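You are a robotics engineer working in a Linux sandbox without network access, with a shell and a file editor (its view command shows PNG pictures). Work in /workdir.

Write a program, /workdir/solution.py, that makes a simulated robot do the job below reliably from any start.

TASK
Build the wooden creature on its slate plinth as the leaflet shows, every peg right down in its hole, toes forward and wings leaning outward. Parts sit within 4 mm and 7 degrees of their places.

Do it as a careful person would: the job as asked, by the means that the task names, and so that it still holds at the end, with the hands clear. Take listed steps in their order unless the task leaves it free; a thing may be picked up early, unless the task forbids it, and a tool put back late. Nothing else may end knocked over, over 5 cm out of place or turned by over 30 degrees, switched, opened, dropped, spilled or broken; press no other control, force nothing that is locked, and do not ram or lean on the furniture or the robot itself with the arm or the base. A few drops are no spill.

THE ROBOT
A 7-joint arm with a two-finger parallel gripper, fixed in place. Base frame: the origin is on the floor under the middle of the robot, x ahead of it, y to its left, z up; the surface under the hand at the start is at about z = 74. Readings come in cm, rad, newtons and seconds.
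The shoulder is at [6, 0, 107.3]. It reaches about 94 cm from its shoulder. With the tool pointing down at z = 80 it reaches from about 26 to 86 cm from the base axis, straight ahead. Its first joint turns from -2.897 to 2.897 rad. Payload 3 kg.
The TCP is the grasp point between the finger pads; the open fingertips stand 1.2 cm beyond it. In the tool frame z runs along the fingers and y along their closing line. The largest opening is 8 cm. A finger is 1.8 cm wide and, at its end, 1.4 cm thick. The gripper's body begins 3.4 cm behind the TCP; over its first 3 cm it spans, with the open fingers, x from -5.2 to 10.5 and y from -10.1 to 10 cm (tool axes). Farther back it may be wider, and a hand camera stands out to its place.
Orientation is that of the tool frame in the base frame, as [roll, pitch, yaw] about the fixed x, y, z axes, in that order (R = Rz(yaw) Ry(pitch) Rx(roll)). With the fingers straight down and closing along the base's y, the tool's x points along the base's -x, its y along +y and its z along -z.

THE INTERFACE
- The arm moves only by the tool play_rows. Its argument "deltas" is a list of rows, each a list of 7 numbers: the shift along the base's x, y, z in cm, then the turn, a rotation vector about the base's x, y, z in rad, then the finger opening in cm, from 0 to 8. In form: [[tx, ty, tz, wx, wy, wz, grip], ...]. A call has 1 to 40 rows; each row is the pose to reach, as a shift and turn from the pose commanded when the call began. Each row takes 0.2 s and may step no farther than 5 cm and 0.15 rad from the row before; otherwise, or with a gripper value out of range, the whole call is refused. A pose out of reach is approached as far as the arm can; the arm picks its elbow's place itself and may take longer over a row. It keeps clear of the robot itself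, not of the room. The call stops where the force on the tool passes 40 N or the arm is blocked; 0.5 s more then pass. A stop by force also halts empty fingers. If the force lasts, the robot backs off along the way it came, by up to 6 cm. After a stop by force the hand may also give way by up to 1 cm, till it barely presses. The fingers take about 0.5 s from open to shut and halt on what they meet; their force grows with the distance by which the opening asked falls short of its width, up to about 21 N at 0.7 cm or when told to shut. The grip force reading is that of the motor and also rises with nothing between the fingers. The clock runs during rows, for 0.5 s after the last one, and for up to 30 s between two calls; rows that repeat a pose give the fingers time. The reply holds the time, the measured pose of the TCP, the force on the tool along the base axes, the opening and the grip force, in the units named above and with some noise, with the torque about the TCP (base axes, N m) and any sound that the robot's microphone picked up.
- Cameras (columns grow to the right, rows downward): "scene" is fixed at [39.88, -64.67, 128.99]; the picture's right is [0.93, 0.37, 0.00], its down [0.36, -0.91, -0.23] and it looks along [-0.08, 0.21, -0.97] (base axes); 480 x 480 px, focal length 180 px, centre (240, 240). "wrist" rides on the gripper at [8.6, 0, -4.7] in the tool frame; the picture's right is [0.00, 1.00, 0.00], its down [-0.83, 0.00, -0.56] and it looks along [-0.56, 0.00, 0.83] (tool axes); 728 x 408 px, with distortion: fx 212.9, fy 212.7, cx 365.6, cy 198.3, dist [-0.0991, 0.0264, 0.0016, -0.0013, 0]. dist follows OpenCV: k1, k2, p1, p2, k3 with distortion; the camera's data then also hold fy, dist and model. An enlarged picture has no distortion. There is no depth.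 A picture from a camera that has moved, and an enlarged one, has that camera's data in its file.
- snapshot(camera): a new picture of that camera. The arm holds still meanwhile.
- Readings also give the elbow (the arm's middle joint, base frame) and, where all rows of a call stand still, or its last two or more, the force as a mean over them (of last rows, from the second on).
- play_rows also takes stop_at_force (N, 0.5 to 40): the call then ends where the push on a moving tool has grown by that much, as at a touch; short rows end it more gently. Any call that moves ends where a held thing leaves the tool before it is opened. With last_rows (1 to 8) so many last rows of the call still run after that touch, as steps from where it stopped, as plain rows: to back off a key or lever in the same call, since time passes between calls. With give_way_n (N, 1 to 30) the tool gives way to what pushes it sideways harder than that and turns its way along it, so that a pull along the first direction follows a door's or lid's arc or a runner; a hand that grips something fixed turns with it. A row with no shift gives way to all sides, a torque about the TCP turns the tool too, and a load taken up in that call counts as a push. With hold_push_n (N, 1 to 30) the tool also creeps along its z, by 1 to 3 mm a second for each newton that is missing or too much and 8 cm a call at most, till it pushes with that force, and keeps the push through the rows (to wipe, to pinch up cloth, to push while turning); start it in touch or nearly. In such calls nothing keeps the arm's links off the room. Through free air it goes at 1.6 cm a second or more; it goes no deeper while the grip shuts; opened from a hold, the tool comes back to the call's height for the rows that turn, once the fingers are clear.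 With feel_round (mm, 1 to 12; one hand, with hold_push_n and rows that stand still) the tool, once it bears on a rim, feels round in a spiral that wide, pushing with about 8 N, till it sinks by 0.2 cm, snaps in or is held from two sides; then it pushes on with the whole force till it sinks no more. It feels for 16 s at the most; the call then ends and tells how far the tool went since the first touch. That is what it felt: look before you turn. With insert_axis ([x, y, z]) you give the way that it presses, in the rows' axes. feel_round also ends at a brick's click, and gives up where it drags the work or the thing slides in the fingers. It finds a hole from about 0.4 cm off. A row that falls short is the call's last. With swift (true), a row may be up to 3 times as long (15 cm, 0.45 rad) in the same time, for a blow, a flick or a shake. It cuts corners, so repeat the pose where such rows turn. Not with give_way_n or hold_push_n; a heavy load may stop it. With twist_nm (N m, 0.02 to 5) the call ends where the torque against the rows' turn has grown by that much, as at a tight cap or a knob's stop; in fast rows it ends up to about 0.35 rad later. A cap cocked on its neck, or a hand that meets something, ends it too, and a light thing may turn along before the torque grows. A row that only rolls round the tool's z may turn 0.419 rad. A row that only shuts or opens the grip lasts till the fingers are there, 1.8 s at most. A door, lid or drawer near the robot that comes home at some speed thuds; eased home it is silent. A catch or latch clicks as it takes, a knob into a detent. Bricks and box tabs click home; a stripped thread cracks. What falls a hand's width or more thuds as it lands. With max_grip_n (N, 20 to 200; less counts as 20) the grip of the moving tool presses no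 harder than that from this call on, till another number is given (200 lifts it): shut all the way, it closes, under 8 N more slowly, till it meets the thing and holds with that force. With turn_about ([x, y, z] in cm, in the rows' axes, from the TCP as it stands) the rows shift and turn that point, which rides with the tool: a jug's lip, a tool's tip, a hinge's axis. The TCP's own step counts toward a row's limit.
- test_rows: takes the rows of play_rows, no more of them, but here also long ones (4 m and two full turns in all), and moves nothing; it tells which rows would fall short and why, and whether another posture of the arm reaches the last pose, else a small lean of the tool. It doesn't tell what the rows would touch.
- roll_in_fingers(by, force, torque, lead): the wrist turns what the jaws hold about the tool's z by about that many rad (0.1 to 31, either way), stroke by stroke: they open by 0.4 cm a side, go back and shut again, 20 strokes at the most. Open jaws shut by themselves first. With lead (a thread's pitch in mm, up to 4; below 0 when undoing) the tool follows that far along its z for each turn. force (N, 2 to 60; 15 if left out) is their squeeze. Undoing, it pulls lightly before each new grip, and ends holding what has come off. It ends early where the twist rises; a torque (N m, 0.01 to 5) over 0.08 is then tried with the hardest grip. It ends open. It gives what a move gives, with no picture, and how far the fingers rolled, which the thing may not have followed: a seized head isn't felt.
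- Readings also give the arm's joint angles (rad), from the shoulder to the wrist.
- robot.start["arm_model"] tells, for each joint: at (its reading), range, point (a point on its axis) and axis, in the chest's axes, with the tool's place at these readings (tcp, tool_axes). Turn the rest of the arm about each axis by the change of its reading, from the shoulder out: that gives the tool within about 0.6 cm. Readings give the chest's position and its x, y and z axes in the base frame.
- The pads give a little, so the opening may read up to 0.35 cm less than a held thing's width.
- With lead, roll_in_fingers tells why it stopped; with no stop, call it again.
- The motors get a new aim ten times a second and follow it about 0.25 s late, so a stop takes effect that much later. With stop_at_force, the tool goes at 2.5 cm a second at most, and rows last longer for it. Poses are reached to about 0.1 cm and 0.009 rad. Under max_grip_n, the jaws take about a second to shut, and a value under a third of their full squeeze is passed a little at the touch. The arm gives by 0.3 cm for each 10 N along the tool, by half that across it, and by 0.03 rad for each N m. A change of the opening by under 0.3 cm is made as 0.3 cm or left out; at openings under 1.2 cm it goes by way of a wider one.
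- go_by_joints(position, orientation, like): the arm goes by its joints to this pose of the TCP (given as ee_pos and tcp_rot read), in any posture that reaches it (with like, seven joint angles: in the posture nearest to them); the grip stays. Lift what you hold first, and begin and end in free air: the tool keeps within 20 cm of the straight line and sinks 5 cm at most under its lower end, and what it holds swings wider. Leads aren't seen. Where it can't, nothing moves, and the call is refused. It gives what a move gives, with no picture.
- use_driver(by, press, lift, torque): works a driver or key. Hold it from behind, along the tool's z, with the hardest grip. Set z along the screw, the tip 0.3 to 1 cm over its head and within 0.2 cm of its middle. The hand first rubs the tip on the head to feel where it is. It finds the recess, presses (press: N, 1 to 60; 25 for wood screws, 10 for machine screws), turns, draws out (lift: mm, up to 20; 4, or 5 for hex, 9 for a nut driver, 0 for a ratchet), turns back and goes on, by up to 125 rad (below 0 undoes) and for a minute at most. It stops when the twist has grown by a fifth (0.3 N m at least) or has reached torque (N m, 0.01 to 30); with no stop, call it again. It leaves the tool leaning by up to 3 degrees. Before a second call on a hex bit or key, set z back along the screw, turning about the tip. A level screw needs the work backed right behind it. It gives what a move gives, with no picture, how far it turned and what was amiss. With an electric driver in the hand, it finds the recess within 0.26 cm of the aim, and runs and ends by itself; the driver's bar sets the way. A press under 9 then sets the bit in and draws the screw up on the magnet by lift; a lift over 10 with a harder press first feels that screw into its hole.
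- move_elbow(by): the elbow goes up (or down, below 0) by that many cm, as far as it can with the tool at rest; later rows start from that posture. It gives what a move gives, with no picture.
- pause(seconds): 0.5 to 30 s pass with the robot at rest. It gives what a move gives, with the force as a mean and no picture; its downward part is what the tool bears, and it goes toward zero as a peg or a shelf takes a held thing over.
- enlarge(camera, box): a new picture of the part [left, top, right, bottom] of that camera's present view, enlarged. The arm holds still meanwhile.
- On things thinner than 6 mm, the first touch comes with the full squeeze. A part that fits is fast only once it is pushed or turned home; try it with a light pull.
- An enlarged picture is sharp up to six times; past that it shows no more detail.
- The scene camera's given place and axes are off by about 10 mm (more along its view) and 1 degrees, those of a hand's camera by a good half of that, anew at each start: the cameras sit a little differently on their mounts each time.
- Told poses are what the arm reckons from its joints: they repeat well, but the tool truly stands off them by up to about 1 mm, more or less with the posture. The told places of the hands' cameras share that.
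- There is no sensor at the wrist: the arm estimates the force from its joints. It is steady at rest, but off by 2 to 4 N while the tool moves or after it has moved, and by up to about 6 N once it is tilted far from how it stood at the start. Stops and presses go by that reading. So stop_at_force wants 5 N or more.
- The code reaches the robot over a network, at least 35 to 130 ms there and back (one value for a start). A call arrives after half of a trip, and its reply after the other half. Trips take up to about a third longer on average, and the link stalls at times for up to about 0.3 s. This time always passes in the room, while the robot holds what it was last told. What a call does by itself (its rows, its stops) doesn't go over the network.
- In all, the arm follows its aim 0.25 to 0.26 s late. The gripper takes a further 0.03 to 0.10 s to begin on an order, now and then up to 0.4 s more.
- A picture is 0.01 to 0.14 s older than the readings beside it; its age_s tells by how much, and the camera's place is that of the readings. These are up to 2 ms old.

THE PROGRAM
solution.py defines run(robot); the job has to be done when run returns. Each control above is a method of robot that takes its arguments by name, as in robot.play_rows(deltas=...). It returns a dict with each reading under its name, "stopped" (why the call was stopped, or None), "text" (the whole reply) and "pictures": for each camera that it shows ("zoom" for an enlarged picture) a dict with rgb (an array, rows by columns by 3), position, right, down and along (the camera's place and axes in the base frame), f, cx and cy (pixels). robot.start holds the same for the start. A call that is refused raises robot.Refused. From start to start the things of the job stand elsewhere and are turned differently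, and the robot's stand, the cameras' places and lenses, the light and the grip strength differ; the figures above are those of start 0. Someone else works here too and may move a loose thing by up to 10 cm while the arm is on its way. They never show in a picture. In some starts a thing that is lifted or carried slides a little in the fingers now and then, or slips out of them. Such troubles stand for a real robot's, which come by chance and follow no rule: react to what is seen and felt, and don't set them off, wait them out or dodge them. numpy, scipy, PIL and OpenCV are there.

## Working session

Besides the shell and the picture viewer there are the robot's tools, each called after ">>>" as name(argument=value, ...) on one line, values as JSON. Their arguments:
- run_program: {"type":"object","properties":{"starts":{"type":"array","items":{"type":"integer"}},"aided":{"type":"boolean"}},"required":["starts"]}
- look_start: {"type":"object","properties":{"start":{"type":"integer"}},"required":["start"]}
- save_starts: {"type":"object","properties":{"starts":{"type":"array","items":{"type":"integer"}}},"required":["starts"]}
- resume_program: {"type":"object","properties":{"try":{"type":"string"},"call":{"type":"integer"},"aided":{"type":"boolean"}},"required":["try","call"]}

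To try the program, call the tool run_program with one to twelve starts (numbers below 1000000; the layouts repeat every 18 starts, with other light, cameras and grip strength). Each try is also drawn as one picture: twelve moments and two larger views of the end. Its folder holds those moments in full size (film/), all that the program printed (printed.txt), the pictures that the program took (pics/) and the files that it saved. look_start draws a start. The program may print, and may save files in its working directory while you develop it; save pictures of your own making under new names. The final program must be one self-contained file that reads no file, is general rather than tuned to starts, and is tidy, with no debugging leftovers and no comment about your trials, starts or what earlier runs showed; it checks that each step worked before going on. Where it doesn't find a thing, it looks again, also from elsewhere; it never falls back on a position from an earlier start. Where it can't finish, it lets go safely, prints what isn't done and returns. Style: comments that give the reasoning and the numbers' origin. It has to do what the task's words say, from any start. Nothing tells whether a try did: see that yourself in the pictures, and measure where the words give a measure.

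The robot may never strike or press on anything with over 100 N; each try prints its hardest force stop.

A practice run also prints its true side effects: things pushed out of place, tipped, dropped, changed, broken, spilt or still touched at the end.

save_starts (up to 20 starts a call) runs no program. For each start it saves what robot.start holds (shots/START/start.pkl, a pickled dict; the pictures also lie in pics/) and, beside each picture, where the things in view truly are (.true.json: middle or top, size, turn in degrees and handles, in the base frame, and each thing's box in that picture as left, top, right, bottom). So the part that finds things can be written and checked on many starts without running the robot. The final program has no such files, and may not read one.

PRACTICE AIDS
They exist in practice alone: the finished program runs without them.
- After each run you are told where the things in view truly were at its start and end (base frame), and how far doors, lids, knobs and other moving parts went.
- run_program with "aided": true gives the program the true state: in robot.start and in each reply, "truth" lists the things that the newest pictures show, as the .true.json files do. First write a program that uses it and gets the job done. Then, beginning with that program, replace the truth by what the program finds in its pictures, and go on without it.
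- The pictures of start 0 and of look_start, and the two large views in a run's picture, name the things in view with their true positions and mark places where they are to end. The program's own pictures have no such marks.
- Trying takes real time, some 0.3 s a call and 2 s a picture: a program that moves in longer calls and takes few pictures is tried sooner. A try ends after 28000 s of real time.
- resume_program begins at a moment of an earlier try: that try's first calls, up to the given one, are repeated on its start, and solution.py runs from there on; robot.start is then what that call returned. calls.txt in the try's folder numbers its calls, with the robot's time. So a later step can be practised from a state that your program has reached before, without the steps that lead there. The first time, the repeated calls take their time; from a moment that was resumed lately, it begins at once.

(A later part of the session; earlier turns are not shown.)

```bash
cd /workdir/dev/src && cat 40_planning.py
```

```text
# ---------------------------------------------------------------------------- room to move

class Heights:
    """How high things stand on and around the board, widened by several margins.

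    The hand always comes from above, so all that is under a thing's top counts as taken.
    """
    CELL, LOW, SIZE = 0.125, np.array([-70.0, -55.0]), np.array([1120, 880])
    MARGINS = np.array([0.1, 0.25, 0.5, 0.9, 1.5, 2.2])
    ARM_MARGINS = np.array([0.5, 1.5, 3.0])
    RISES = np.array([0.05, 0.07, 0.35, 0.63, 1.05, 1.54])      # heights are better known than places

    def __init__(self, board, things, under=None):
        self.board, self.into = board, inverse(board)
        if under is None:
            self.layers = np.zeros((len(self.MARGINS), *self.SIZE), np.float32)
            self.layers += (TABLE - MAT + self.RISES)[:, None, None]
        else:
            self.layers = under.layers.copy()
        for thing in things:
            for (corners, _), planes in zip(thing.shape.pieces, thing.shape.planes):
                T = self.into @ thing.T
                self._add(carry(T, corners), planes @ inverse(T))

    def plus(self, things):
        return Heights(self.board, things, self)

    def _add(self, corners, planes):
        low, high = (np.clip((v - self.LOW) / self.CELL, 0, self.SIZE).astype(int)
                     for v in (corners.min(0)[:2] - 2.5, corners.max(0)[:2] + 2.5))
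        if np.any(high <= low):
            return
        x, y = (self.LOW[i] + (np.arange(low[i], high[i]) + 0.5) * self.CELL for i in (0, 1))
        top, bottom = np.full((len(x), len(y)), corners[:, 2].max()), -np.inf
        for a, b, c, d in planes:
            z = -(a * x[:, None] + b * y + d - 0.01) / (c if abs(c) > 1e-4 else 1e-4)
            top, bottom = (np.minimum(top, z), bottom) if c > -1e-4 else (top, np.maximum(bottom, z))
        top = np.where((top > bottom) & (top > corners[:, 2].min()), top, -99).astype(np.float32)
        for layer, margin, rise in zip(self.layers, self.MARGINS, self.RISES):
            disc = cv2.getStructuringElement(cv2.MORPH_ELLIPSE, (2 * round(margin / self.CELL) + 1,) * 2)
            patch = layer[low[0]:high[0], low[1]:high[1]]
            np.maximum(patch, cv2.dilate(top, disc) + rise, out=patch)

    def _cells(self, local):
        i, j = (np.clip((local[..., k] - float(self.LOW[k])) / self.CELL, 0, int(self.SIZE[k]) - 1).astype(np.int32) for k in (0, 1))
        return i * int(self.SIZE[1]) + j

    def top(self, points, layer=0):
        """The height of what stands at these places, or within that layer's margin of them."""
        cells = self._cells(carry(self.into, points))
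        return self.layers[layer].ravel()[cells] - self.RISES[layer] + self.board[2, 3]

    def room(self, poses, points):
        """For each pose, the widest margin that all the points keep; 0 if they keep none."""
        poses, points = np.float32(self.into @ np.asarray(poses)), np.float32(points)
        kept = np.full(len(poses), len(self.MARGINS))
        for some in (points[::12], points):     # a few points rule out most poses, and fast
            free = np.flatnonzero(kept)
            local = poses[free, :3, :3] @ some.T + poses[free, :3, 3:]
            cells, z = self._cells(np.moveaxis(local, 1, -1)), local[:, 2]
            for k, layer in enumerate(self.layers):
                clear = (z > layer.ravel()[cells]).all(1) & (kept[free] > k)
                kept[free[~clear]] = k
                free, cells, z = free[clear], cells[clear], z[clear]
        return np.r_[0, self.MARGINS][kept]

    def balls(self):
        """On a 1 cm grid, how low the middle of one of the arm's balls may come, for each of ARM_MARGINS."""
        tops = self.layers[0].reshape(self.SIZE[0] // 8, 8, -1, 8).max((1, 3))
        lows = []
        for radius in Kinematics.BALL + self.ARM_MARGINS:
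            x, y = np.mgrid[-int(radius):int(radius) + 1, -int(radius):int(radius) + 1]
            squared = radius ** 2 - x ** 2 - y ** 2
            lows.append(grey_dilation(tops, footprint=squared > 0, structure=np.sqrt(np.abs(squared))))
        return np.array(lows)

    def arm_room(self, centres):
        """For each posture, how many of the margins all of its balls keep."""
        local = carry(self.into, centres)
        i, j = np.moveaxis(np.clip((local[..., :2] - self.LOW).astype(int), 0, self.SIZE // 8 - 1), -1, 0)
        return (local[..., 2] > self.balls[:, i, j]).all(-1).sum(0)

    def finger_room(self, poses, opening):
        room = np.full(len(poses), np.inf)
        for side in finger_poses(0):
            fingers, free = poses @ side, room > 0
            fingers[:, :3, 3] += fingers[:, :3, 1] * np.reshape(opening, (-1, 1)) / 2
            room[free] = np.minimum(room[free], self.room(fingers[free], FINGER.skin(0.4)))
        return room

    def gripper_room(self, poses, opening):
        """The hand's body is sampled coarsely, so 0.4 cm of its margin do not count."""
        poses = np.asarray(poses)
        room = self.finger_room(poses, opening)
        room[room > 0] = np.clip(self.room(poses[room > 0], HAND.skin(1.2)) - 0.4, 0, room[room > 0])
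        return room


class Kinematics:
    """The arm's model, to tell beforehand how well it reaches a pose."""
    SHOULDER = np.array([6.0, 0.0, 107.3])
    BALL = 5.3                  # the links are covered with balls of this radius
    # The forearm's balls, back from the wrist and to the left: it bends round the wrist on that side.
    FOREARM = np.array([(38, 0), (32, 0), (26, 0), (21, 0.5), (16, 1.5), (16, 4.5), (11, 3), (11, 6), (5.5, 4.5),
                        (5.5, 7.5), (0, -1), (0, 4.5), (0, 8.5)])

    def __init__(self, start):
        model, axes, chest = start["arm_model"], np.array(start["chest axes"]).T, np.array(start["chest position"])
        self.at, (self.low, self.high) = np.array(model["at"]), np.array(model["range"]).T.copy()
        self.low[3] = 0.45      # here the elbow is stretched; beyond, it would bend the other way
        self.points, self.axes = np.array(model["point"]) @ axes.T + chest, unit(np.array(model["axis"]) @ axes.T)
        self.tool = pose(axes @ model["tcp"] + chest, Rotation.from_matrix(axes @ np.array(model["tool_axes"]).T).as_matrix())
        self.cross = np.array([np.cross(np.eye(3), axis) for axis in self.axes])
        _, _, (points,), (axes,) = self.forward(np.array([(0, 0.5, 0, 1.7, 0, 0.9, 0)]))
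        self.back, self.left = np.sign(axes[4] @ (points[3] - points[4])), np.sign(axes[5] @ EY)

    def forward(self, q):
        """For many postures: the tool's place and axes, and the joints' points and axes."""
        R, t, points, axes = np.tile(np.eye(3), (len(q), 1, 1)), np.zeros((len(q), 3)), [], []
        for point, axis, K, angle in zip(self.points, self.axes, self.cross, (q - self.at).T[..., None, None]):
            points.append(R @ point + t)
            axes.append(R @ axis)
            R = R @ (np.eye(3) + np.sin(angle) * K + (1 - np.cos(angle)) * (K @ K))
            t = points[-1] - R @ point
        return R @ self.tool[:3, 3] + t, R @ self.tool[:3, :3], np.stack(points, 1), np.stack(axes, 1)

    def solve(self, poses, q, steps, elbow_up=False):
        """Goes from the postures q by the least joint motion, as the robot does; also tells which got there."""
        for step in range(steps + 1):
            p, R, points, axes = self.forward(q)
            turns = turn_vector(poses[:, :3, :3] @ R.transpose(0, 2, 1))
            error = np.c_[(poses[:, :3, 3] - p) / 30, turns][..., None]     # 30 cm count as much as a radian
            if step == steps or not elbow_up and np.abs(error).max() < 1e-3:
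                break
            J = np.concatenate([np.cross(axes, p[:, None] - points) / 30, axes], 2).transpose(0, 2, 1)
            ease = np.zeros((len(q), 7, 1))
            if elbow_up and step < steps - 3:
                ease[:, :3, 0] = 0.1 * np.cross(axes[:, :3], points[:, 3:4] - points[:, :3])[..., 2]
            JT = J.transpose(0, 2, 1)
            inverted = JT @ np.linalg.inv(J @ JT + 1e-4 * np.eye(6))
            move = (inverted @ error + np.clip(ease - inverted @ (J @ ease), -0.2, 0.2))[..., 0]
            move *= 0.5 / np.maximum(np.abs(move).max(1), 0.5)[:, None]
            q = np.clip(q + move, self.low + 0.08, self.high - 0.08)
        return q, np.linalg.norm(error[..., 0], axis=1) < 0.005

    def strain(self, q, heights):
        """How near postures come to the joints' limits and the links to things; infinite where they would touch."""
        p, R, points, axes = self.forward(q)
        forearm = points[:, None, 4] + (self.FOREARM * (self.back, self.left)) @ axes[:, 4:6]
        wrist = p[:, None] - np.array([[17], [21], [25]]) * R[:, None, :, 2]
        near = np.array([np.inf, 1.5, 0.4, 0])[heights.arm_room(np.concatenate([forearm, wrist], 1))]
        tight = np.maximum(0, 0.5 - np.minimum(q - self.low, self.high - q))
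        stretched = np.maximum(0, 1.15 - q[:, 3])           # from here on, less than 4 cm of reach are left
        return near + 6 * (tight ** 2).sum(1) + 3 * stretched ** 2 + 0.12 * q[:, 4] ** 2

    def reach(self, poses, heights):
        """The easiest posture with the elbow up for each pose, out of three ways to set the wrist, and its strain."""
        poses, wrists = np.asarray(poses), np.array([(0, 0.9), (1.5, 0.9), (-1.5, 0.9)])
        many, (twist, bend) = np.repeat(poses, len(wrists), 0), np.tile(wrists, (len(poses), 1)).T
        azimuth = np.arctan2(many[:, 1, 3], many[:, 0, 3] - self.SHOULDER[0])
        q = np.tile([0, 0.5, 0, 1.7, 0, 0, (self.low[6] + self.high[6]) / 2], (len(many), 1))
        q[:, 0], q[:, 4], q[:, 5] = azimuth, twist, bend
        _, R, _, axes = self.forward(q)
        q[:, 6] += (turn_vector(many[:, :3, :3] @ R.transpose(0, 2, 1)) * axes[:, 6]).sum(1).clip(-2.6, 2.6)
        q, there = self.solve(many, q, 20, elbow_up=True)
        strain = np.where(there, self.strain(q, heights), np.inf).reshape(len(poses), -1)
        return q.reshape(len(poses), -1, 7)[np.arange(len(poses)), strain.argmin(1)], strain.min(1)


# ---------------------------------------------------------------------------- grasps

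GAP = 0.3                       # each finger passes a part by at least this much


def spare(shape, into):
    """How far above its place a part in a rough grasp may have to be let go. A crest drops the rest of the way into a hole."""
    return 0.2 if not into else 1.2 if shape in (RED_CREST, ORANGE_CREST) else 0.0


class Grasps:
    """Ways to hold a part: the tool's poses in the part's frame, with widths and costs.

    Firm grasps square the part up between the pads; the others will do to shift it, but not to build it in.
    Grasps of the same way differ by a small shift only.
    """

    def __init__(self, found, firm):
        self.poses, self.widths, self.costs, ways = map(np.array, zip(*found))
        self.ways, self.firm = np.unique(ways, axis=0, return_inverse=True)[1].ravel(), firm
        self.dev_pinches = ways[:, 0]  # DEV


def pad_places(skin, width):
    """Places of the pads about a pinch, with how poor their hold is there. The skin is in the tool's frame."""
    x, y, z = skin.T
    out = np.abs(y) - width / 2
    faces = [skin[(out > -0.09) & (side * y > 0)] for side in (1, -1)]
    proud, wide, high = skin[out > 0.07], skin[out > GAP - 0.1], skin[z < -2.9 + 0.3]
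    for dx, dz in itertools.product((0, 0.25, -0.25, 0.5, -0.5, 0.75, -0.75), (0, -0.35, -0.6, -0.75, -0.9, -1.05)):
        def under_pad(points, margin, back=PAD_Z[0]):
            return ((np.abs(points[:, 0] - dx) < PAD_X + margin) & (points[:, 2] - dz < PAD_Z[1] + margin)
                    & (points[:, 2] - dz > back - margin))
        rise, aside = dz - high[:, 2], high[:, 0] - dx
        if (under_pad(proud, 0.08).any() or under_pad(wide, 0.08, -9).any()
                or np.any((rise > 2.9) & (np.abs(aside) < 2.5) | (rise > 3.8) & (aside > -5.7))):
            continue
        # The pads' corners count less: there the hold depends on how well the part was located.
        area = min(under_pad(f, 0).sum() + under_pad(f, -0.2).sum() for f in faces) * 0.12 ** 2 / 2
        if area > 0.15:
            yield (dx, 0, dz), 0.55 / (area + 0.1) + 0.3 * np.hypot(dx, dz + 0.35)


@functools.lru_cache(maxsize=None)
def firm_grasps(shape):
    """The pads on each of the part's pinches, coming from all round."""
    skin, found = shape.skin(0.12), []
    for pinch, (centre, line, cost) in enumerate(shape.pinches):
        across = (skin - centre) @ line
        near = np.linalg.norm(np.cross(skin - centre, line), axis=1) < 0.35
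        low, high = across[near].min(), across[near].max()
        centre, width = centre + line * (low + high) / 2, high - low
        first = unit(np.cross(line, np.cross(line, EZ if abs(line[2]) < 0.9 else EY)))
        # A push on the peg tries to turn the part about the closing line, which only friction resists.
        cost += 0.3 * abs(np.cross(centre, EZ) @ line)
        for step, side in itertools.product(range(48), (1, -1)):
            approach = turn(line * step * np.pi / 24) @ first
            T = pose(centre, np.c_[np.cross(side * line, approach), side * line, approach])
            # A wing that the camera sees edge-on can't be measured in the fingers.
            blind = (shape in WINGS) * ramp(-abs(unit(carry(T, EYE) - centre) @ shape.pinches[0][1]), -0.45, -0.2)
            found += [(T @ pose(shift), width, cost + poor + blind, (pinch, step, side))
                      for shift, poor in pad_places(carry(inverse(T), skin), width)]
    return Grasps(found, True)


def holding_places(skin, cell=0.1):
    """Tries the pads all over a part, whose skin is given in the tool's axes; gives places, widths and costs.

    They hold where the two spots that they touch lie opposite, the part does not taper much there,
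    and it lies well within the pads: with less than 0.35 cm of overlap, they ride up over its edge.
    """
    low = skin[:, ::2].min(0) - 1.3
    cells = np.round((skin[:, ::2] - low) / cell).astype(int)
    size, pad = cells.max(0) + 14, np.ones((19, 18))        # rows run along the tool's x, columns along its z
    flat, touches, spots, taper, bulge, shallow = np.ravel_multi_index(cells.T, size), [], [], 0, 0, False
    for y in (skin[:, 1], -skin[:, 1]):
        relief = np.full(size.prod(), y.min() - 1)
        np.maximum.at(relief, flat, y)
        relief = np.float32(relief.reshape(size))
        touch = cv2.dilate(relief, pad, anchor=(5, 9))
        weight = np.exp((y - y.max()) / 0.05)
        total, x, z = (cv2.sepFilter2D(np.bincount(flat, weight * v, size.prod()).reshape(size), -1, pad[0], pad[:, 0],
                                       anchor=(5, 9), borderType=cv2.BORDER_CONSTANT) for v in (1, skin[:, 0], skin[:, 2]))
        touches.append(touch)
        spots.append(np.stack([x, z]) / (total + 1e-300))
        # How the touch changes if the pad is 0.3 cm off, and what the pad has to pass on its way in.
        taper = np.maximum(taper, cv2.morphologyEx(touch, cv2.MORPH_GRADIENT, np.ones((7, 5))))
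        bulge = np.maximum(bulge, np.maximum.accumulate(touch, 1) - touch)
        shallow = shallow | np.array([touch - cv2.dilate(relief, pad[2:-2, :-short], anchor=(5, 7)) > 0.2 for short in (4, 5, 7)])
    width = sum(touches)
    skew = np.linalg.norm(spots[0] - spots[1], axis=0) / np.maximum(width, 0.1)
    good = (width > 0.5) & (width < 8 - 2 * GAP) & (taper < 0.35) & (skew < 0.35) & (bulge < 0.1) & ~shallow[0]
    i, j = np.nonzero(good[:, :round((1.3 + 2.9) / cell)])  # any deeper, and the part would meet the palm
    places = np.c_[low[0] + i * cell, (touches[0] - touches[1])[i, j] / 2, low[1] + j * cell]
    return places, width[i, j], 0.8 + 4 * taper[i, j] + 3 * skew[i, j] + 0.4 * shallow[1:, i, j].sum(0)


@functools.lru_cache(maxsize=6)
def rough_holds(shape, axes):
    """For each attitude of the hand, its holding places about the centre of mass of a part with these axes."""
    skin, holds = (shape.skin(0.1) - shape.centre_of_mass) @ np.reshape(axes, (3, 3)).T, []
    for yaw, roll, pitch in itertools.product(np.arange(24) * np.pi / 24, np.arange(-3, 4) * 0.17, np.arange(-4, 5) * 0.2):
        R = turn(yaw * EZ) @ turn(roll * EX) @ turn(pitch * EY + np.pi * EY)
        places, widths, costs = holding_places(skin @ R)
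        some = np.round(places[:, 0] / 0.1) % 2 == 0        # across the fingers, every other one will do
        holds.append((R, places[some], widths[some], costs[some] + 0.1 * np.abs(places[some, 0])))
    return holds


def rough_grasps(thing, heights):
    """Ways to lift a part out of a tight place: for each attitude of the hand, the best few that the fingers fit."""
    centre, found = carry(thing.T, thing.shape.centre_of_mass), []
    for way, (R, places, widths, costs) in enumerate(rough_holds(thing.shape, tuple(thing.T[:3, :3].ravel()))):
        tools = np.tile(pose(R=R), (len(places), 1, 1))
        tools[:, :3, 3] = centre + places @ R.T
        room = heights.finger_room(tools, widths + 2 * GAP)
        order = np.argsort(costs + 0.1 / np.maximum(room, 0.01))
        order = order[room[order] > 0]
        cells = np.floor(places[:, ::2] / thing.shape.radius * (4, 9))      # one for each of these is enough
        for k in order[np.unique(cells[order], axis=0, return_index=True)[1]]:
            found += [(inverse(thing.T) @ tools[k] @ flip, widths[k], costs[k], (-1, way, side, int(places[k, 0] // 2)))
                      for side, flip in enumerate(finger_poses(0))]
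    return Grasps(found, False) if found else None


class Station:
    """A pose of a part, where it is or is to be, with the cost of each grasp there."""

    def __init__(self, shape, T, heights, kinematics, into=None, grasps=None, before=0.0, most=None):
        """into is the thing that takes the part's peg here.

        Given what the grasps have cost before, only so many of the most promising are worked out.
        """
        grasps = grasps or firm_grasps(shape)
        self.T, self.into, self.grasps = T, into, grasps
        # A horn is round, so it can be taken, and set in, turned any way about its axis.
        spins = [pose(R=turn(EZ * a)) for a in np.arange(24 if shape is HORN and grasps.firm else 1) * np.pi / 12]
        tools = np.stack([T @ spin @ grasps.poses for spin in spins])
        tilt = np.arccos(np.clip(-tools[..., 2, 2], -1, 1))
        roll = np.abs(tools[..., 2, 1])
        costs = np.where((tilt < 1.6) & (roll < 0.55) & np.isfinite(before), 0.6 * tilt ** 2 + 2 * roll ** 2, np.inf)
        costs[costs + before > np.sort(costs + before, None)[:most][-1]] = np.inf
        spin, grasp = np.nonzero(np.isfinite(costs))
        room = np.full(len(grasp), np.inf)
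        for back in (0, 1.5, 4):
            free = room > 0
            backed = tools[spin[free], grasp[free]] @ pose((0, 0, -back))
            room[free] = np.minimum(room[free], heights.gripper_room(backed, grasps.widths[grasp[free]] + 2 * GAP))
        costs[spin, grasp] += np.where(room > 0, 0.1 / np.maximum(room, 0.01), np.inf)
        spin, grasp = np.nonzero(np.isfinite(costs))
        if len(grasp):
            _, first, same = np.unique(spin * len(grasps.ways) + grasps.ways[grasp], return_index=True, return_inverse=True)
            lowest = tools[spin[first], grasp[first]].copy()
            lowest[:, 2, 3] -= 0.3
            q, strain = kinematics.reach(lowest, heights)
            # The hand has to get there and away again, with the part and without it.
            away = lowest @ pose((0, 0, -4))
            away[:, 2, 3] += 2
            q, there = kinematics.solve(away, q, 6)
            costs[spin, grasp] += ((strain + np.where(there, kinematics.strain(q, heights), np.inf)) / 2)[same]
        self.tools, self.costs = tools[costs.argmin(0), np.arange(costs.shape[1])], costs.min(0)


class Move:
    """The cheapest grasp that suits two stations. The cost takes in the move itself, and what is to follow."""

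    def __init__(self, here, there, onward=0.0):
        grasps = here.grasps
        costs = 2.5 + grasps.costs + here.costs + there.costs + onward
        k = costs.argmin()
        self.cost, self.width, self.firm, self.into = costs[k], grasps.widths[k], grasps.firm, there.into
        self.risk = grasps.costs[k] + here.costs[k] if np.isfinite(self.cost) else np.inf       # that of the taking alone
        self.on_part = inverse(here.T) @ here.tools[k]
        self.goal = there.tools[k] @ inverse(self.on_part)
        self.dev = f"{self.cost:.1f} p{grasps.dev_pinches[k]} w{self.width:.1f} g{grasps.costs[k]:.1f} t{np.degrees(np.arccos(-here.tools[k][2, 2].clip(-1, 1))):.0f}/{np.degrees(np.arccos(-there.tools[k][2, 2].clip(-1, 1))):.0f} c{here.costs[k]:.1f}/{there.costs[k]:.1f} {there.into.shape.name if there.into else 'table'}"  # DEV


def cheapest(moves):
    return min(moves, key=lambda move: move.cost)


def costs_onward(stops, goal):
    """For each stop, the cost of the way from it to the goal, by up to two other stops."""
    rest = {stop: Move(stop, goal).cost for stop in stops}
    for _ in range(2):
        rest = {stop: min([rest[stop]] + [Move(stop, on, rest[on]).cost for on in stops if rest[on] < rest[stop]])
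                for stop in stops}
    return rest
```

```bash
cd /workdir/dev/src && cat 50_arm.py 70_routes.py
```

```text
# ---------------------------------------------------------------------------- moving the arm

DOWN = np.diag([-1.0, 1.0, -1.0])       # fingers down; the wrist camera is on the robot's side and looks outward


def radial(point):
    return np.arctan2(point[1], point[0] - Kinematics.SHOULDER[0])


def glide(A, B, extra=0):
    """The straight way between two poses, as a function of its share; extra adds full turns of the wrist."""
    swing = turn_onto(A[:3, 2], B[:3, 2])
    roll = turn_vector(A[:3, :3].T @ swing.T @ B[:3, :3])[2]
    roll -= 2 * np.pi * np.sign(roll) * extra
    swing = turn_vector(swing)

    def way(t):
        return pose(A[:3, 3] + t * (B[:3, 3] - A[:3, 3]), turn(t * swing) @ A[:3, :3] @ turn(t * roll * EZ))
    way.length, way.angle = apart(A, B)[0], np.hypot(np.linalg.norm(swing), roll)
    return way


def chain(poses):
    return [glide(A, B) for A, B in zip(poses, poses[1:])]


def stepped(ways, length, angle, eased=False):
    """Poses along the ways, no farther apart than length and angle."""
    poses = []
    for way in ways:
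        n = int(np.ceil(max(way.length / length, way.angle / angle) * (1.25 if eased else 1)))
        t = np.arange(1, n + 1) / max(n, 1)
        poses += map(way, t - np.sin(2 * np.pi * t) / (8 * np.pi) if eased else t)
        poses += [way(1)] * (eased and n > 0)       # the arm lags, so it would cut the corner without this
    return poses


class Arm:
    def __init__(self, robot):
        self.robot, self.kinematics = robot, Kinematics(robot.start)
        self.grip = min(robot.start["opening"], 8)
        self.load = None        # what is held: a Thing whose pose is in the tool frame
        self.note(robot.start)

    def note(self, reply):
        self.T = pose(reply["ee_pos"], Rotation.from_euler("xyz", reply["tcp_rot"]).as_matrix())
        self.q, self.force = np.array(reply["joint angles"]), np.array(reply["wrist_force"])
        self.opening, self.stopped = reply["opening"], reply["stopped"]

    def rows(self, poses):
        """Rows count from the measured pose, so that each call makes up for what the last fell short by."""
        return [[*map(float, P[:3, 3] - self.T[:3, 3]), *map(float, turn_vector(P[:3, :3] @ self.T[:3, :3].T)),
                 float(self.grip)] for P in poses]

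    def play(self, poses, **options):
        """Goes through the poses; tells whether it got to the end without a stop."""
        while poses:
            count = next((k for k, P in enumerate(poses) if k == 40 or apart(P, self.T)[1] > 2.8), len(poses))
            self.note(self.robot.play_rows(deltas=self.rows(poses[:count]), **options))
            if self.stopped or apart(self.T, poses[count - 1])[0] > 1:
                return False
            poses = poses[count:]
        return True

    def move(self, T, step=2.0, **options):
        return self.play(stepped([glide(self.T, T)], step, 0.1) or [T], **options)

    def settle(self, T, point=(0, 0, 0)):
        """Brings a point of the tool to where T puts it. The joints stick within about 0.5 mm of their aim."""
        for _ in range(4):
            miss = carry(T, point) - carry(self.T, point)
            if apart(self.T, T)[1] > 0.012:
                self.move(T)
            elif np.linalg.norm(miss) > 0.04:
                self.move(shifted(self.T, 0.75 * miss))

        self.grip = np.clip(opening, 0, 8)
        self.play([self.T] * 2)

    def room(self, poses, heights):
        room = heights.gripper_room(poses, self.opening if self.load else max(self.grip, self.opening))
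        if self.load:
            room = np.minimum(room, heights.room(poses, carry(self.load.T, self.load.shape.skin(0.4))))
        return room

    def follow(self, q, ways):
        """The postures that the arm will pass through on the ways; None if it gets stuck."""
        postures = [q]
        for P in stepped(ways, 4, 0.25):
            (q,), (there,) = self.kinematics.solve(P[None], q[None], 6)
            if not there:
                return None
            postures.append(q)
        return np.array(postures)

    def passable(self, ways, heights):
        postures = self.follow(self.q, ways)
        return postures is not None and np.isfinite(self.kinematics.strain(postures, heights).max())

    def plan_way(self, goal, heights, then, extra):
        """Up, across and down, no higher than needed. Gives a cost, the three ways, and whether to raise the elbow."""
        start, kinematics = self.T, self.kinematics
        ends = np.clip(self.room([start, goal], heights).min(), 0.5, 1.5)
        hanging = np.vstack([HAND.corners, FINGER.corners] + [carry(load.T, load.shape.corners) for load in [self.load] if load])
        onward = chain([goal, *then])
        for rise in (0, 2, 4, 6, 8, 10, 13, 16, 19, 22, 26, 30):
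            z = min(start[2, 3], goal[2, 3]) + rise
            corners = [shifted(T, EZ * max(0, z - T[2, 3])) for T in (start, goal)]
            ways = [glide(start, corners[0]), glide(*corners, extra), glide(corners[1], goal)]
            # A long way leads above all loose parts (7 cm), for one may have been moved since it was seen.
            if ways[1].length > 15 and min(carry(T, hanging)[:, 2].min() for T in corners) < MAT + 7.5:
                continue
            if self.room([corners[0]] + stepped(ways[1:2], 1.5, 0.1), heights).min() < (1.5 if rise else ends):
                continue
            up = self.follow(self.q, ways[:1])
            across = None if up is None or ways[1].angle > 5.8 else self.follow(up[-1], ways[1:2])
            if across is None:
                return None
            if not np.isfinite(kinematics.strain(across, heights).max()):
                continue
            # The elbow drifts aside as the arm moves about. Raised, it is where the planning takes it to be.
            (raised,), (fine,) = kinematics.solve(corners[1][None], across[-1:], 16, elbow_up=True)
            options = []
            for q, effort in [(across[-1], 0.3 * abs(raised[2] - across[-1, 2])), (raised, 0.06)][:1 + fine]:
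                down = self.follow(q, ways[2:] + onward)
                if down is not None:
                    strains = kinematics.strain(np.vstack([(q + across[-1]) / 2, down]), heights)
                    options.append(((strains.max() + strains[-1]) / 2 + effort + 0.2 * ways[1].angle, ways, q is raised))
            return min(options, key=lambda option: option[0], default=None)
        return None

    def in_reach(self, poses):
        """The robot's own verdict."""
        poses = poses[::-1][::len(poses) // 38 + 1][::-1]
        return not poses or "fall short" not in self.robot.test_rows(deltas=self.rows(poses))["text"]

    def run_along(self, ways, onward=()):
        if not self.in_reach(stepped([*ways, *onward], 8, 0.4)):
            return False
        if not self.play(stepped(ways, 3.0 if self.load else 4.5, 0.14, eased=True)):
            raise Trouble(f"the arm was stopped on its way ({self.stopped})")
        return True

    def go_by_rows(self, goal, heights, then=()):
        """Tries the wrist's turn both ways round; then are poses that have to be in reach afterwards."""
        options = []
        for extra in (0, 1):
            if not options or options[0][0] > 1.5:
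                options += filter(None, [self.plan_way(goal, heights, then, extra)])
        cost, ways, raise_elbow = min(options, key=lambda option: option[0], default=(np.inf, None, None))
        if not np.isfinite(cost):
            return False
        onward = chain([goal, *then])
        if not raise_elbow:
            return self.run_along(ways, onward)
        if not self.run_along(ways[:2]):
            return False
        before = self.q, self.T  # DEV
        self.note(self.robot.move_elbow(by=30))
        log("    elbow", np.round([before[0][2], self.q[2], self.kinematics.solve(self.T[None], before[0][None], 16, True)[0][0, 2]], 2), np.round(apart(before[1], self.T), 2), self.stopped or "")  # DEV
        return self.passable(ways[2:] + onward, heights) and self.run_along(ways[2:], onward)

    def way_out(self, T, q, heights):
        """Small steps from a cramped or far-flung pose to one high above the things, with the fingers down.

        Of all ways to go on, the ten most promising are kept. Gives the poses, and the posture at their end.
        """
        def steps(T, room):
            inward, upright = -level(radial(T[:3, 3])), turn_vector(turn_onto(T[:3, 2], -EZ))
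            aside, upright = np.cross(EZ, inward), turn(upright * 0.12 / max(np.linalg.norm(upright), 0.12))
            # While the fingers are still among things, there is but one safe way.
            ways = (EZ, -T[:3, 2], inward, inward + EZ, aside, -aside, 0 * EZ) if room else [EZ if self.load else -T[:3, 2]]
            return [pose(T[:3, 3] + 2 * unit(way), R @ T[:3, :3]) for R in (np.eye(3), upright) for way in ways]

        paths, postures, rooms, seen = [[T]], q[None], self.room([T], heights), set()
        for _ in range(60):
            parent, poses = map(np.array, zip(*[(k, step) for k, path in enumerate(paths) for step in steps(path[-1], rooms[k])]))
            postures, there = self.kinematics.solve(poses, postures[parent], 6)
            rooms, before = self.room(poses, heights), rooms[parent]
            left = (np.maximum(110 - poses[:, 2, 3], 0) + 10 * np.maximum(np.arccos(np.clip(-poses[:, 2, 2], -1, 1)) - 0.6, 0)
                    + np.maximum(np.linalg.norm(poses[:, :2, 3] - Kinematics.SHOULDER[:2], axis=1) - 60, 0))
            costs = left + 2 * self.kinematics.strain(postures, heights) + 4 * np.maximum(1.5 - rooms, 0)
            kept = []
            for k in np.argsort(costs):
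                place = tuple(np.round(poses[k, :3, 2:] * (15, 1)).ravel())
                if there[k] and costs[k] < np.inf and rooms[k] >= min(before[k], 0.5) and place not in seen and len(kept) < 10:
                    kept.append(k)
                    seen.add(place)
            if not kept:
                break
            paths, postures, rooms = [paths[parent[k]] + [poses[k]] for k in kept], postures[kept], rooms[kept]
            if left[kept[0]] == 0:
                return paths[0], postures[0]
        raise Trouble("the arm finds no way")

    def go_up(self, heights):
        if not self.play(self.way_out(self.T, self.q, heights)[0]):
            raise Trouble(f"the arm was stopped on its way up ({self.stopped})")

    def travel(self, goal, heights, then=()):
        """Goes to the goal, if need be by way of a place high above the things and a change of posture there."""
        if self.go_by_rows(goal, heights, then):
            return
        log("    by way out")  # DEV
        way, posture = self.way_out(goal, self.kinematics.reach([goal], heights)[0][0], heights)
        self.go_up(heights)
        if self.go_by_rows(goal, heights, then):
            return
        aloft, *way = way[::-1]
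        if not self.go_by_rows(aloft, heights, [*way, *then]):
            log("    by joints")  # DEV
            try:        # this may stray 20 cm sideways and 5 cm down
                self.note(self.robot.go_by_joints(position=aloft[:3, 3].tolist(), like=posture.tolist(),
                                                  orientation=Rotation.from_matrix(aloft[:3, :3]).as_euler("xyz").tolist()))
            except self.robot.Refused as refusal:
                raise Trouble("the arm can't change its posture") from refusal
            if not self.passable(chain([aloft, *way, *then]), heights):
                raise Trouble("the arm finds no way there")
        if not self.play(way):
            raise Trouble(f"the arm was stopped on its way ({self.stopped})")

    def blockers(self):
        return [Thing(PALM, self.T)] + [Thing(FINGER, self.T @ F) for F in finger_poses(self.opening)]


class Camera:
    """The wrist camera, with its true mount and its colour balance."""

    def __init__(self, arm):
        self.arm, self.lens = arm, arm.robot.start["pictures"]["wrist"]
        self.told = inverse(arm.T) @ View(self.lens).told
        self.mount, self.grey = np.eye(4), np.full(3, 130.0)

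    def shoot(self, target, field):
        """An enlarged picture of field cm to all sides of the target."""
        lens, (height, width) = self.lens, self.lens["rgb"].shape[:2]
        x, y, depth = carry(inverse(self.arm.T @ self.told @ self.mount), target)
        off = np.array([x, y]) / depth
        off *= 1 + lens["dist"][0] * (off @ off) + lens["dist"][1] * (off @ off) ** 2
        half = np.clip(lens["f"] * field / depth, height / 12, height / 2) * np.array([width / height, 1])
        centre = np.clip(lens["f"] * off + (lens["cx"], lens["cy"]), half, (width, height) - half)
        reply = self.arm.robot.enlarge(camera="wrist", box=np.r_[centre - half, centre + half].round(1).tolist())
        return View(reply["pictures"]["zoom"], self.mount, self.grey, self.arm.blockers())

    def stand(self, target, sight, distance, R):
        """The tool's pose, turned as R, from which the camera sees the target along sight."""
        return pose(target - distance * sight - R @ (self.told @ self.mount)[:3, 3], R)

    def look(self, target, sight, distance, field, heights, turns=None):
        """Sees the target along sight, with as little turning as may be; None if it can't be done."""
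        if turns is None:
            turns = [self.arm.T[:3, :3]] + [turn((radial(target) + yaw) * EZ) @ turn(pitch * EY) @ DOWN
                                            for yaw in np.arange(-3, 5) * np.pi / 4 for pitch in (0, -0.35, 0.35)]
        seen = [sight @ R @ self.told[:3, :3] for R in turns]
        # The fingers fill the lower third of the picture.
        stands = [self.stand(target, sight, distance + more, R) for R, (x, y, z) in zip(turns, seen)
                  if abs(x) < 0.8 * z and -0.62 * z < y < 0.05 * z for more in (0, 4)]
        stands = [T for T, room in zip(stands, self.arm.room(stands, heights) if stands else ()) if room >= 1.5]
        if not stands:
            return None
        costs = self.arm.kinematics.reach(stands, heights)[1] + [
            0.8 * apart(T, self.arm.T)[1] + 0.1 * np.linalg.norm((T @ self.told)[:3, 3] - target) for T in stands]
        for k in np.argsort(costs)[:3]:
            try:
                if np.isfinite(costs[k]):
                    self.arm.travel(stands[k], heights)
                    return self.shoot(target, field)
            except Trouble:
                pass
        return None


def slanting(azimuth, tilt):
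    """A line of sight that leans from straight down toward the azimuth."""
    return np.sin(tilt) * level(azimuth) - np.cos(tilt) * EZ




# ---------------------------------------------------------------------------- how a part gets to its seat

class Router:
    """Plans the moves of parts for the workshop as it stands."""

    def __init__(self, shop):
        self.shop, self.kinematics = shop, shop.arm.kinematics
        self.failed = []        # shapes, and the grasps on them that have not worked

    def start(self, thing, heights, grasps=None):
        """The part where it is. A grasp costs more for each one like it that has failed."""
        here = Station(thing.shape, thing.T, heights, self.kinematics, grasps=grasps)
        for shape, on_part in self.failed:
            if shape is thing.shape:
                off = inverse(thing.T @ on_part) @ here.tools
                here.costs += 1.0 * ((np.linalg.norm(off[:, :3, 3], axis=1) < 1.2) & (np.abs(off[:, 1, 1]) > 0.96))
        return here

    def rough_start(self, thing, heights):
        grasps = rough_grasps(thing, heights)
        return grasps and self.start(thing, heights, grasps)

    def ease(self, thing, heights):
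        """The cost of the best grasp of any kind on a part where it is."""
        starts = filter(None, (self.start(thing, heights), self.rough_start(thing, heights)))
        return min((here.costs + here.grasps.costs).min() for here in starts)

    def holders(self, thing, heights):
        """The part in each free holder of its kind, either way round."""
        shape, taken = thing.shape, [other.into for other in self.shop.parts if other is not thing]
        turns = {HORN: 1, RUFF: 1, FRONT_LEG: 4}.get(shape, 2)
        others = Heights(self.shop.board, [other for other in self.shop.parts if other is not thing])
        places = [(holder, holder.T @ pose(R=turn(2 * np.pi * k / turns * EZ))) for holder in self.shop.holders
                  if shape in holder.takes and holder not in taken for k in range(turns)]
        return [Station(shape, T, heights, self.kinematics, holder) for holder, T in places
                if others.room([T], shape.skin(0.4))[0] >= 0.5]

    def free_spot(self, thing, heights):
        """A place on the bare table, in easy reach, with as much room around it as may be."""
        x, y = np.meshgrid(np.arange(-36, 37.0, 2), np.arange(-18, 30.0, 2))
        spots = carry(self.shop.board, np.c_[x.ravel(), y.ravel(), 0 * x.ravel()])
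        floor, room = self.shop.floor(spots), np.zeros(len(spots))
        for radius in np.arange(1, 15.0):
            rim = spots[:, None] + circle(radius, 0, n=24)
            rise = heights.top(rim, 3) - floor[:, None]
            # Under the part the top has to be level; farther out, things may be as high as the hand's underside.
            free = np.abs(rise) < 0.2 if radius < thing.shape.radius + 1.5 else rise < 0.35 * radius - 1
            room += free.all(1) & (room == radius - 1)
        away = np.abs(np.linalg.norm(spots[:, :2] - Kinematics.SHOULDER[:2], axis=1) - 50)
        best = np.argmax(room - 0.02 * away ** 2 - 0.02 * np.linalg.norm(spots - thing.middle, axis=1)
                         - 99 * ((room < thing.shape.radius + 1) | (floor > MAT)))
        return np.r_[spots[best, :2], floor[best]]

    def laid(self, shape, down, spot, height, heights):
        """The part with its centre of mass so high over a spot, turned each of the eight ways that there is room for."""
        turns = [turn((radial(spot) + yaw) * EZ) @ turn_onto(down, -EZ) for yaw in np.arange(8) * np.pi / 4]
        poses = [pose(spot + height * EZ - R @ shape.centre_of_mass, R) for R in turns]
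        room = heights.room([shifted(T, 0.45 * EZ) for T in poses], shape.skin(0.4))
        return [Station(shape, T, heights, self.kinematics) for T, kept in zip(poses, room) if kept >= 0.5]

    def table(self, thing, heights):
        """The part on a free spot in each of its steady poses, and a wing also on top of the empty holders.

        Up there the fingers get far enough down its thin edges to lean over, as they must to stand it up.
        """
        shape, spot, stations = thing.shape, self.free_spot(thing, heights), []
        downs = shape.rests[:shape.steady]
        if shape in (*WINGS, RED_CREST, ORANGE_CREST, TAIL):        # these can't be turned over
            downs = [min(downs, key=lambda down: thing.T[2, :3] @ down)]
        if shape in WINGS:
            face = unit(EY - (LEAN if shape is LEFT_WING else -LEAN) * EZ) * np.sign(downs[0][1])
            for holder in self.shop.holders:
                if holder.takes[0] in (FRONT_LEG, HIND_LEG, NECK, TAIL):
                    stations += self.laid(shape, face, holder.T[:3, 3], 0.3, heights)
        for down in downs:
            stations += self.laid(shape, down, spot, ((shape.corners - shape.centre_of_mass) @ down).max(), heights)
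        return stations

    def rough_move(self, shape, here, onward, heights, best):
        """The cheapest move by a rough grasp to one of the stops with these onward costs, if it beats the best so far."""
        for stop in sorted(onward, key=onward.get) if here else ():
            rest = onward[stop] + 1.5 * bool(stop.into)     # a peg is harder to set in from a rough grasp
            before = here.costs + here.grasps.costs
            before[2.5 + before + rest >= best.cost] = np.inf
            if np.isfinite(before).any():
                there = Station(shape, shifted(stop.T, spare(shape, stop.into) * EZ), heights, self.kinematics,
                                stop.into, here.grasps, before, None if stop.into else 400)
                best = cheapest([best, Move(here, there, rest)])
        return best

    def plan(self, thing, goal, bearer, heights, now=None, holders=True):
        """The first move of the part's cheapest way to the goal.

        With now, the heights as they are, the part is taken early, to wait at a stop until things stand as in heights.
        """
        shape, stops = thing.shape, []
        here, there = self.start(thing, now or heights), Station(shape, goal, heights, self.kinematics, bearer)
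        best, none = Move(here, there, np.inf if now else 0), Move(here, there, np.inf)
        # A move costs 3 at the very least, so stops are worth working out only if the way so far is dear.
        for worth_trying, more in ((6.5, self.holders), (9, self.table)):
            if best.cost <= worth_trying:
                return best
            stops += more(thing, heights)
            onward = costs_onward(stops, there)
            first = {stop: cost for stop, cost in onward.items() if holders or not stop.into}
            best = cheapest([best] + [Move(here, stop, cost) for stop, cost in first.items()])
        lying = [stop for stop in stops if not stop.into]
        if lying and not any(np.isfinite(onward[stop]) for stop in lying):      # only rough grasps lead on from the table
            grasps, upright = rough_grasps(Thing(shape, lying[0].T), heights), {stop: onward[stop] for stop in stops if stop.into}
            for stop in lying if grasps else ():
                first[stop] = self.rough_move(shape, self.start(Thing(shape, stop.T), heights, grasps), upright, heights, none).cost
        return self.rough_move(shape, self.rough_start(thing, now or heights), first, heights, best)

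    def in_the_way_of(self, thing):
        """A loose part whose removal makes the part easier to take, or at least comes nearer to that."""
        shop = self.shop
        near = sorted((other for other in shop.parts if other is not thing and not other.seat
                       and np.linalg.norm(other.middle - thing.middle) < 20), key=lambda o: np.linalg.norm(o.middle - thing.middle))
        def without(some):
            return self.ease(thing, shop.furniture.plus([t for t in (shop.plinth, *shop.parts) if t not in (thing, *some)]))

        now, gone = without([]), near
        best = without(gone)
        if not best < now - 1:
            return None
        for other in near[::-1]:        # put back those that do no harm
            if without([t for t in gone if t is not other]) < min(best + 0.5, now - 1):
                gone = [t for t in gone if t is not other]
        return min(gone, key=lambda other: self.ease(other, shop.heights(without=other)), default=None)

    def gets_harder(self, thing, now, later):
        """Whether the part is going to lose a good share of its easy grasps."""
        before, after = (np.exp(-Station(thing.shape, thing.T, heights, self.kinematics).costs).sum() for heights in (now, later))
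        return after <= 0.6 * before

    def first_of(self, seats, loose):
        """Of the open seats of a step, as (shape, goal, bearer), the number of the one to fill first, and its part."""
        parts = [thing for thing in loose if any(thing.shape is shape for shape, _, _ in seats)]
        if len(parts) == len(seats) == 1:
            return 0, parts[0]
        heights, starts = self.shop.heights(), {}
        for thing in parts:
            around = self.shop.heights(without=thing)
            stops = self.holders(thing, around) if abs(thing.T[2, 2]) < 0.9 and thing.shape is not HORN else []
            starts[thing] = self.start(thing, around), stops, min(self.ease(thing, around), 10)

        def costs(seat, before):
            shape, goal, bearer = seat
            there = Station(shape, goal, heights.plus([Thing(*other[:2]) for other in before]), self.kinematics, bearer)
            by_table = 10 + 3 * min(there.costs.min(), 20)      # a rough guess, to tell the seats apart
            return {thing: min([Move(here, there).cost, by_table + ease]
                               + [Move(here, stop, rest).cost for stop, rest in costs_onward(stops, there).items()])
                    for thing, (here, stops, ease) in starts.items() if thing.shape is shape}

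        options = []
        for k, seat in enumerate(seats):
            second = costs(seats[1 - k], [seat]) if len(seats) == 2 else {}
            options += [(cost + min([c for other, c in second.items() if other is not thing], default=0), k, thing)
                        for thing, cost in costs(seat, []).items()]
        return min(options, key=lambda option: option[0])[1:]
```

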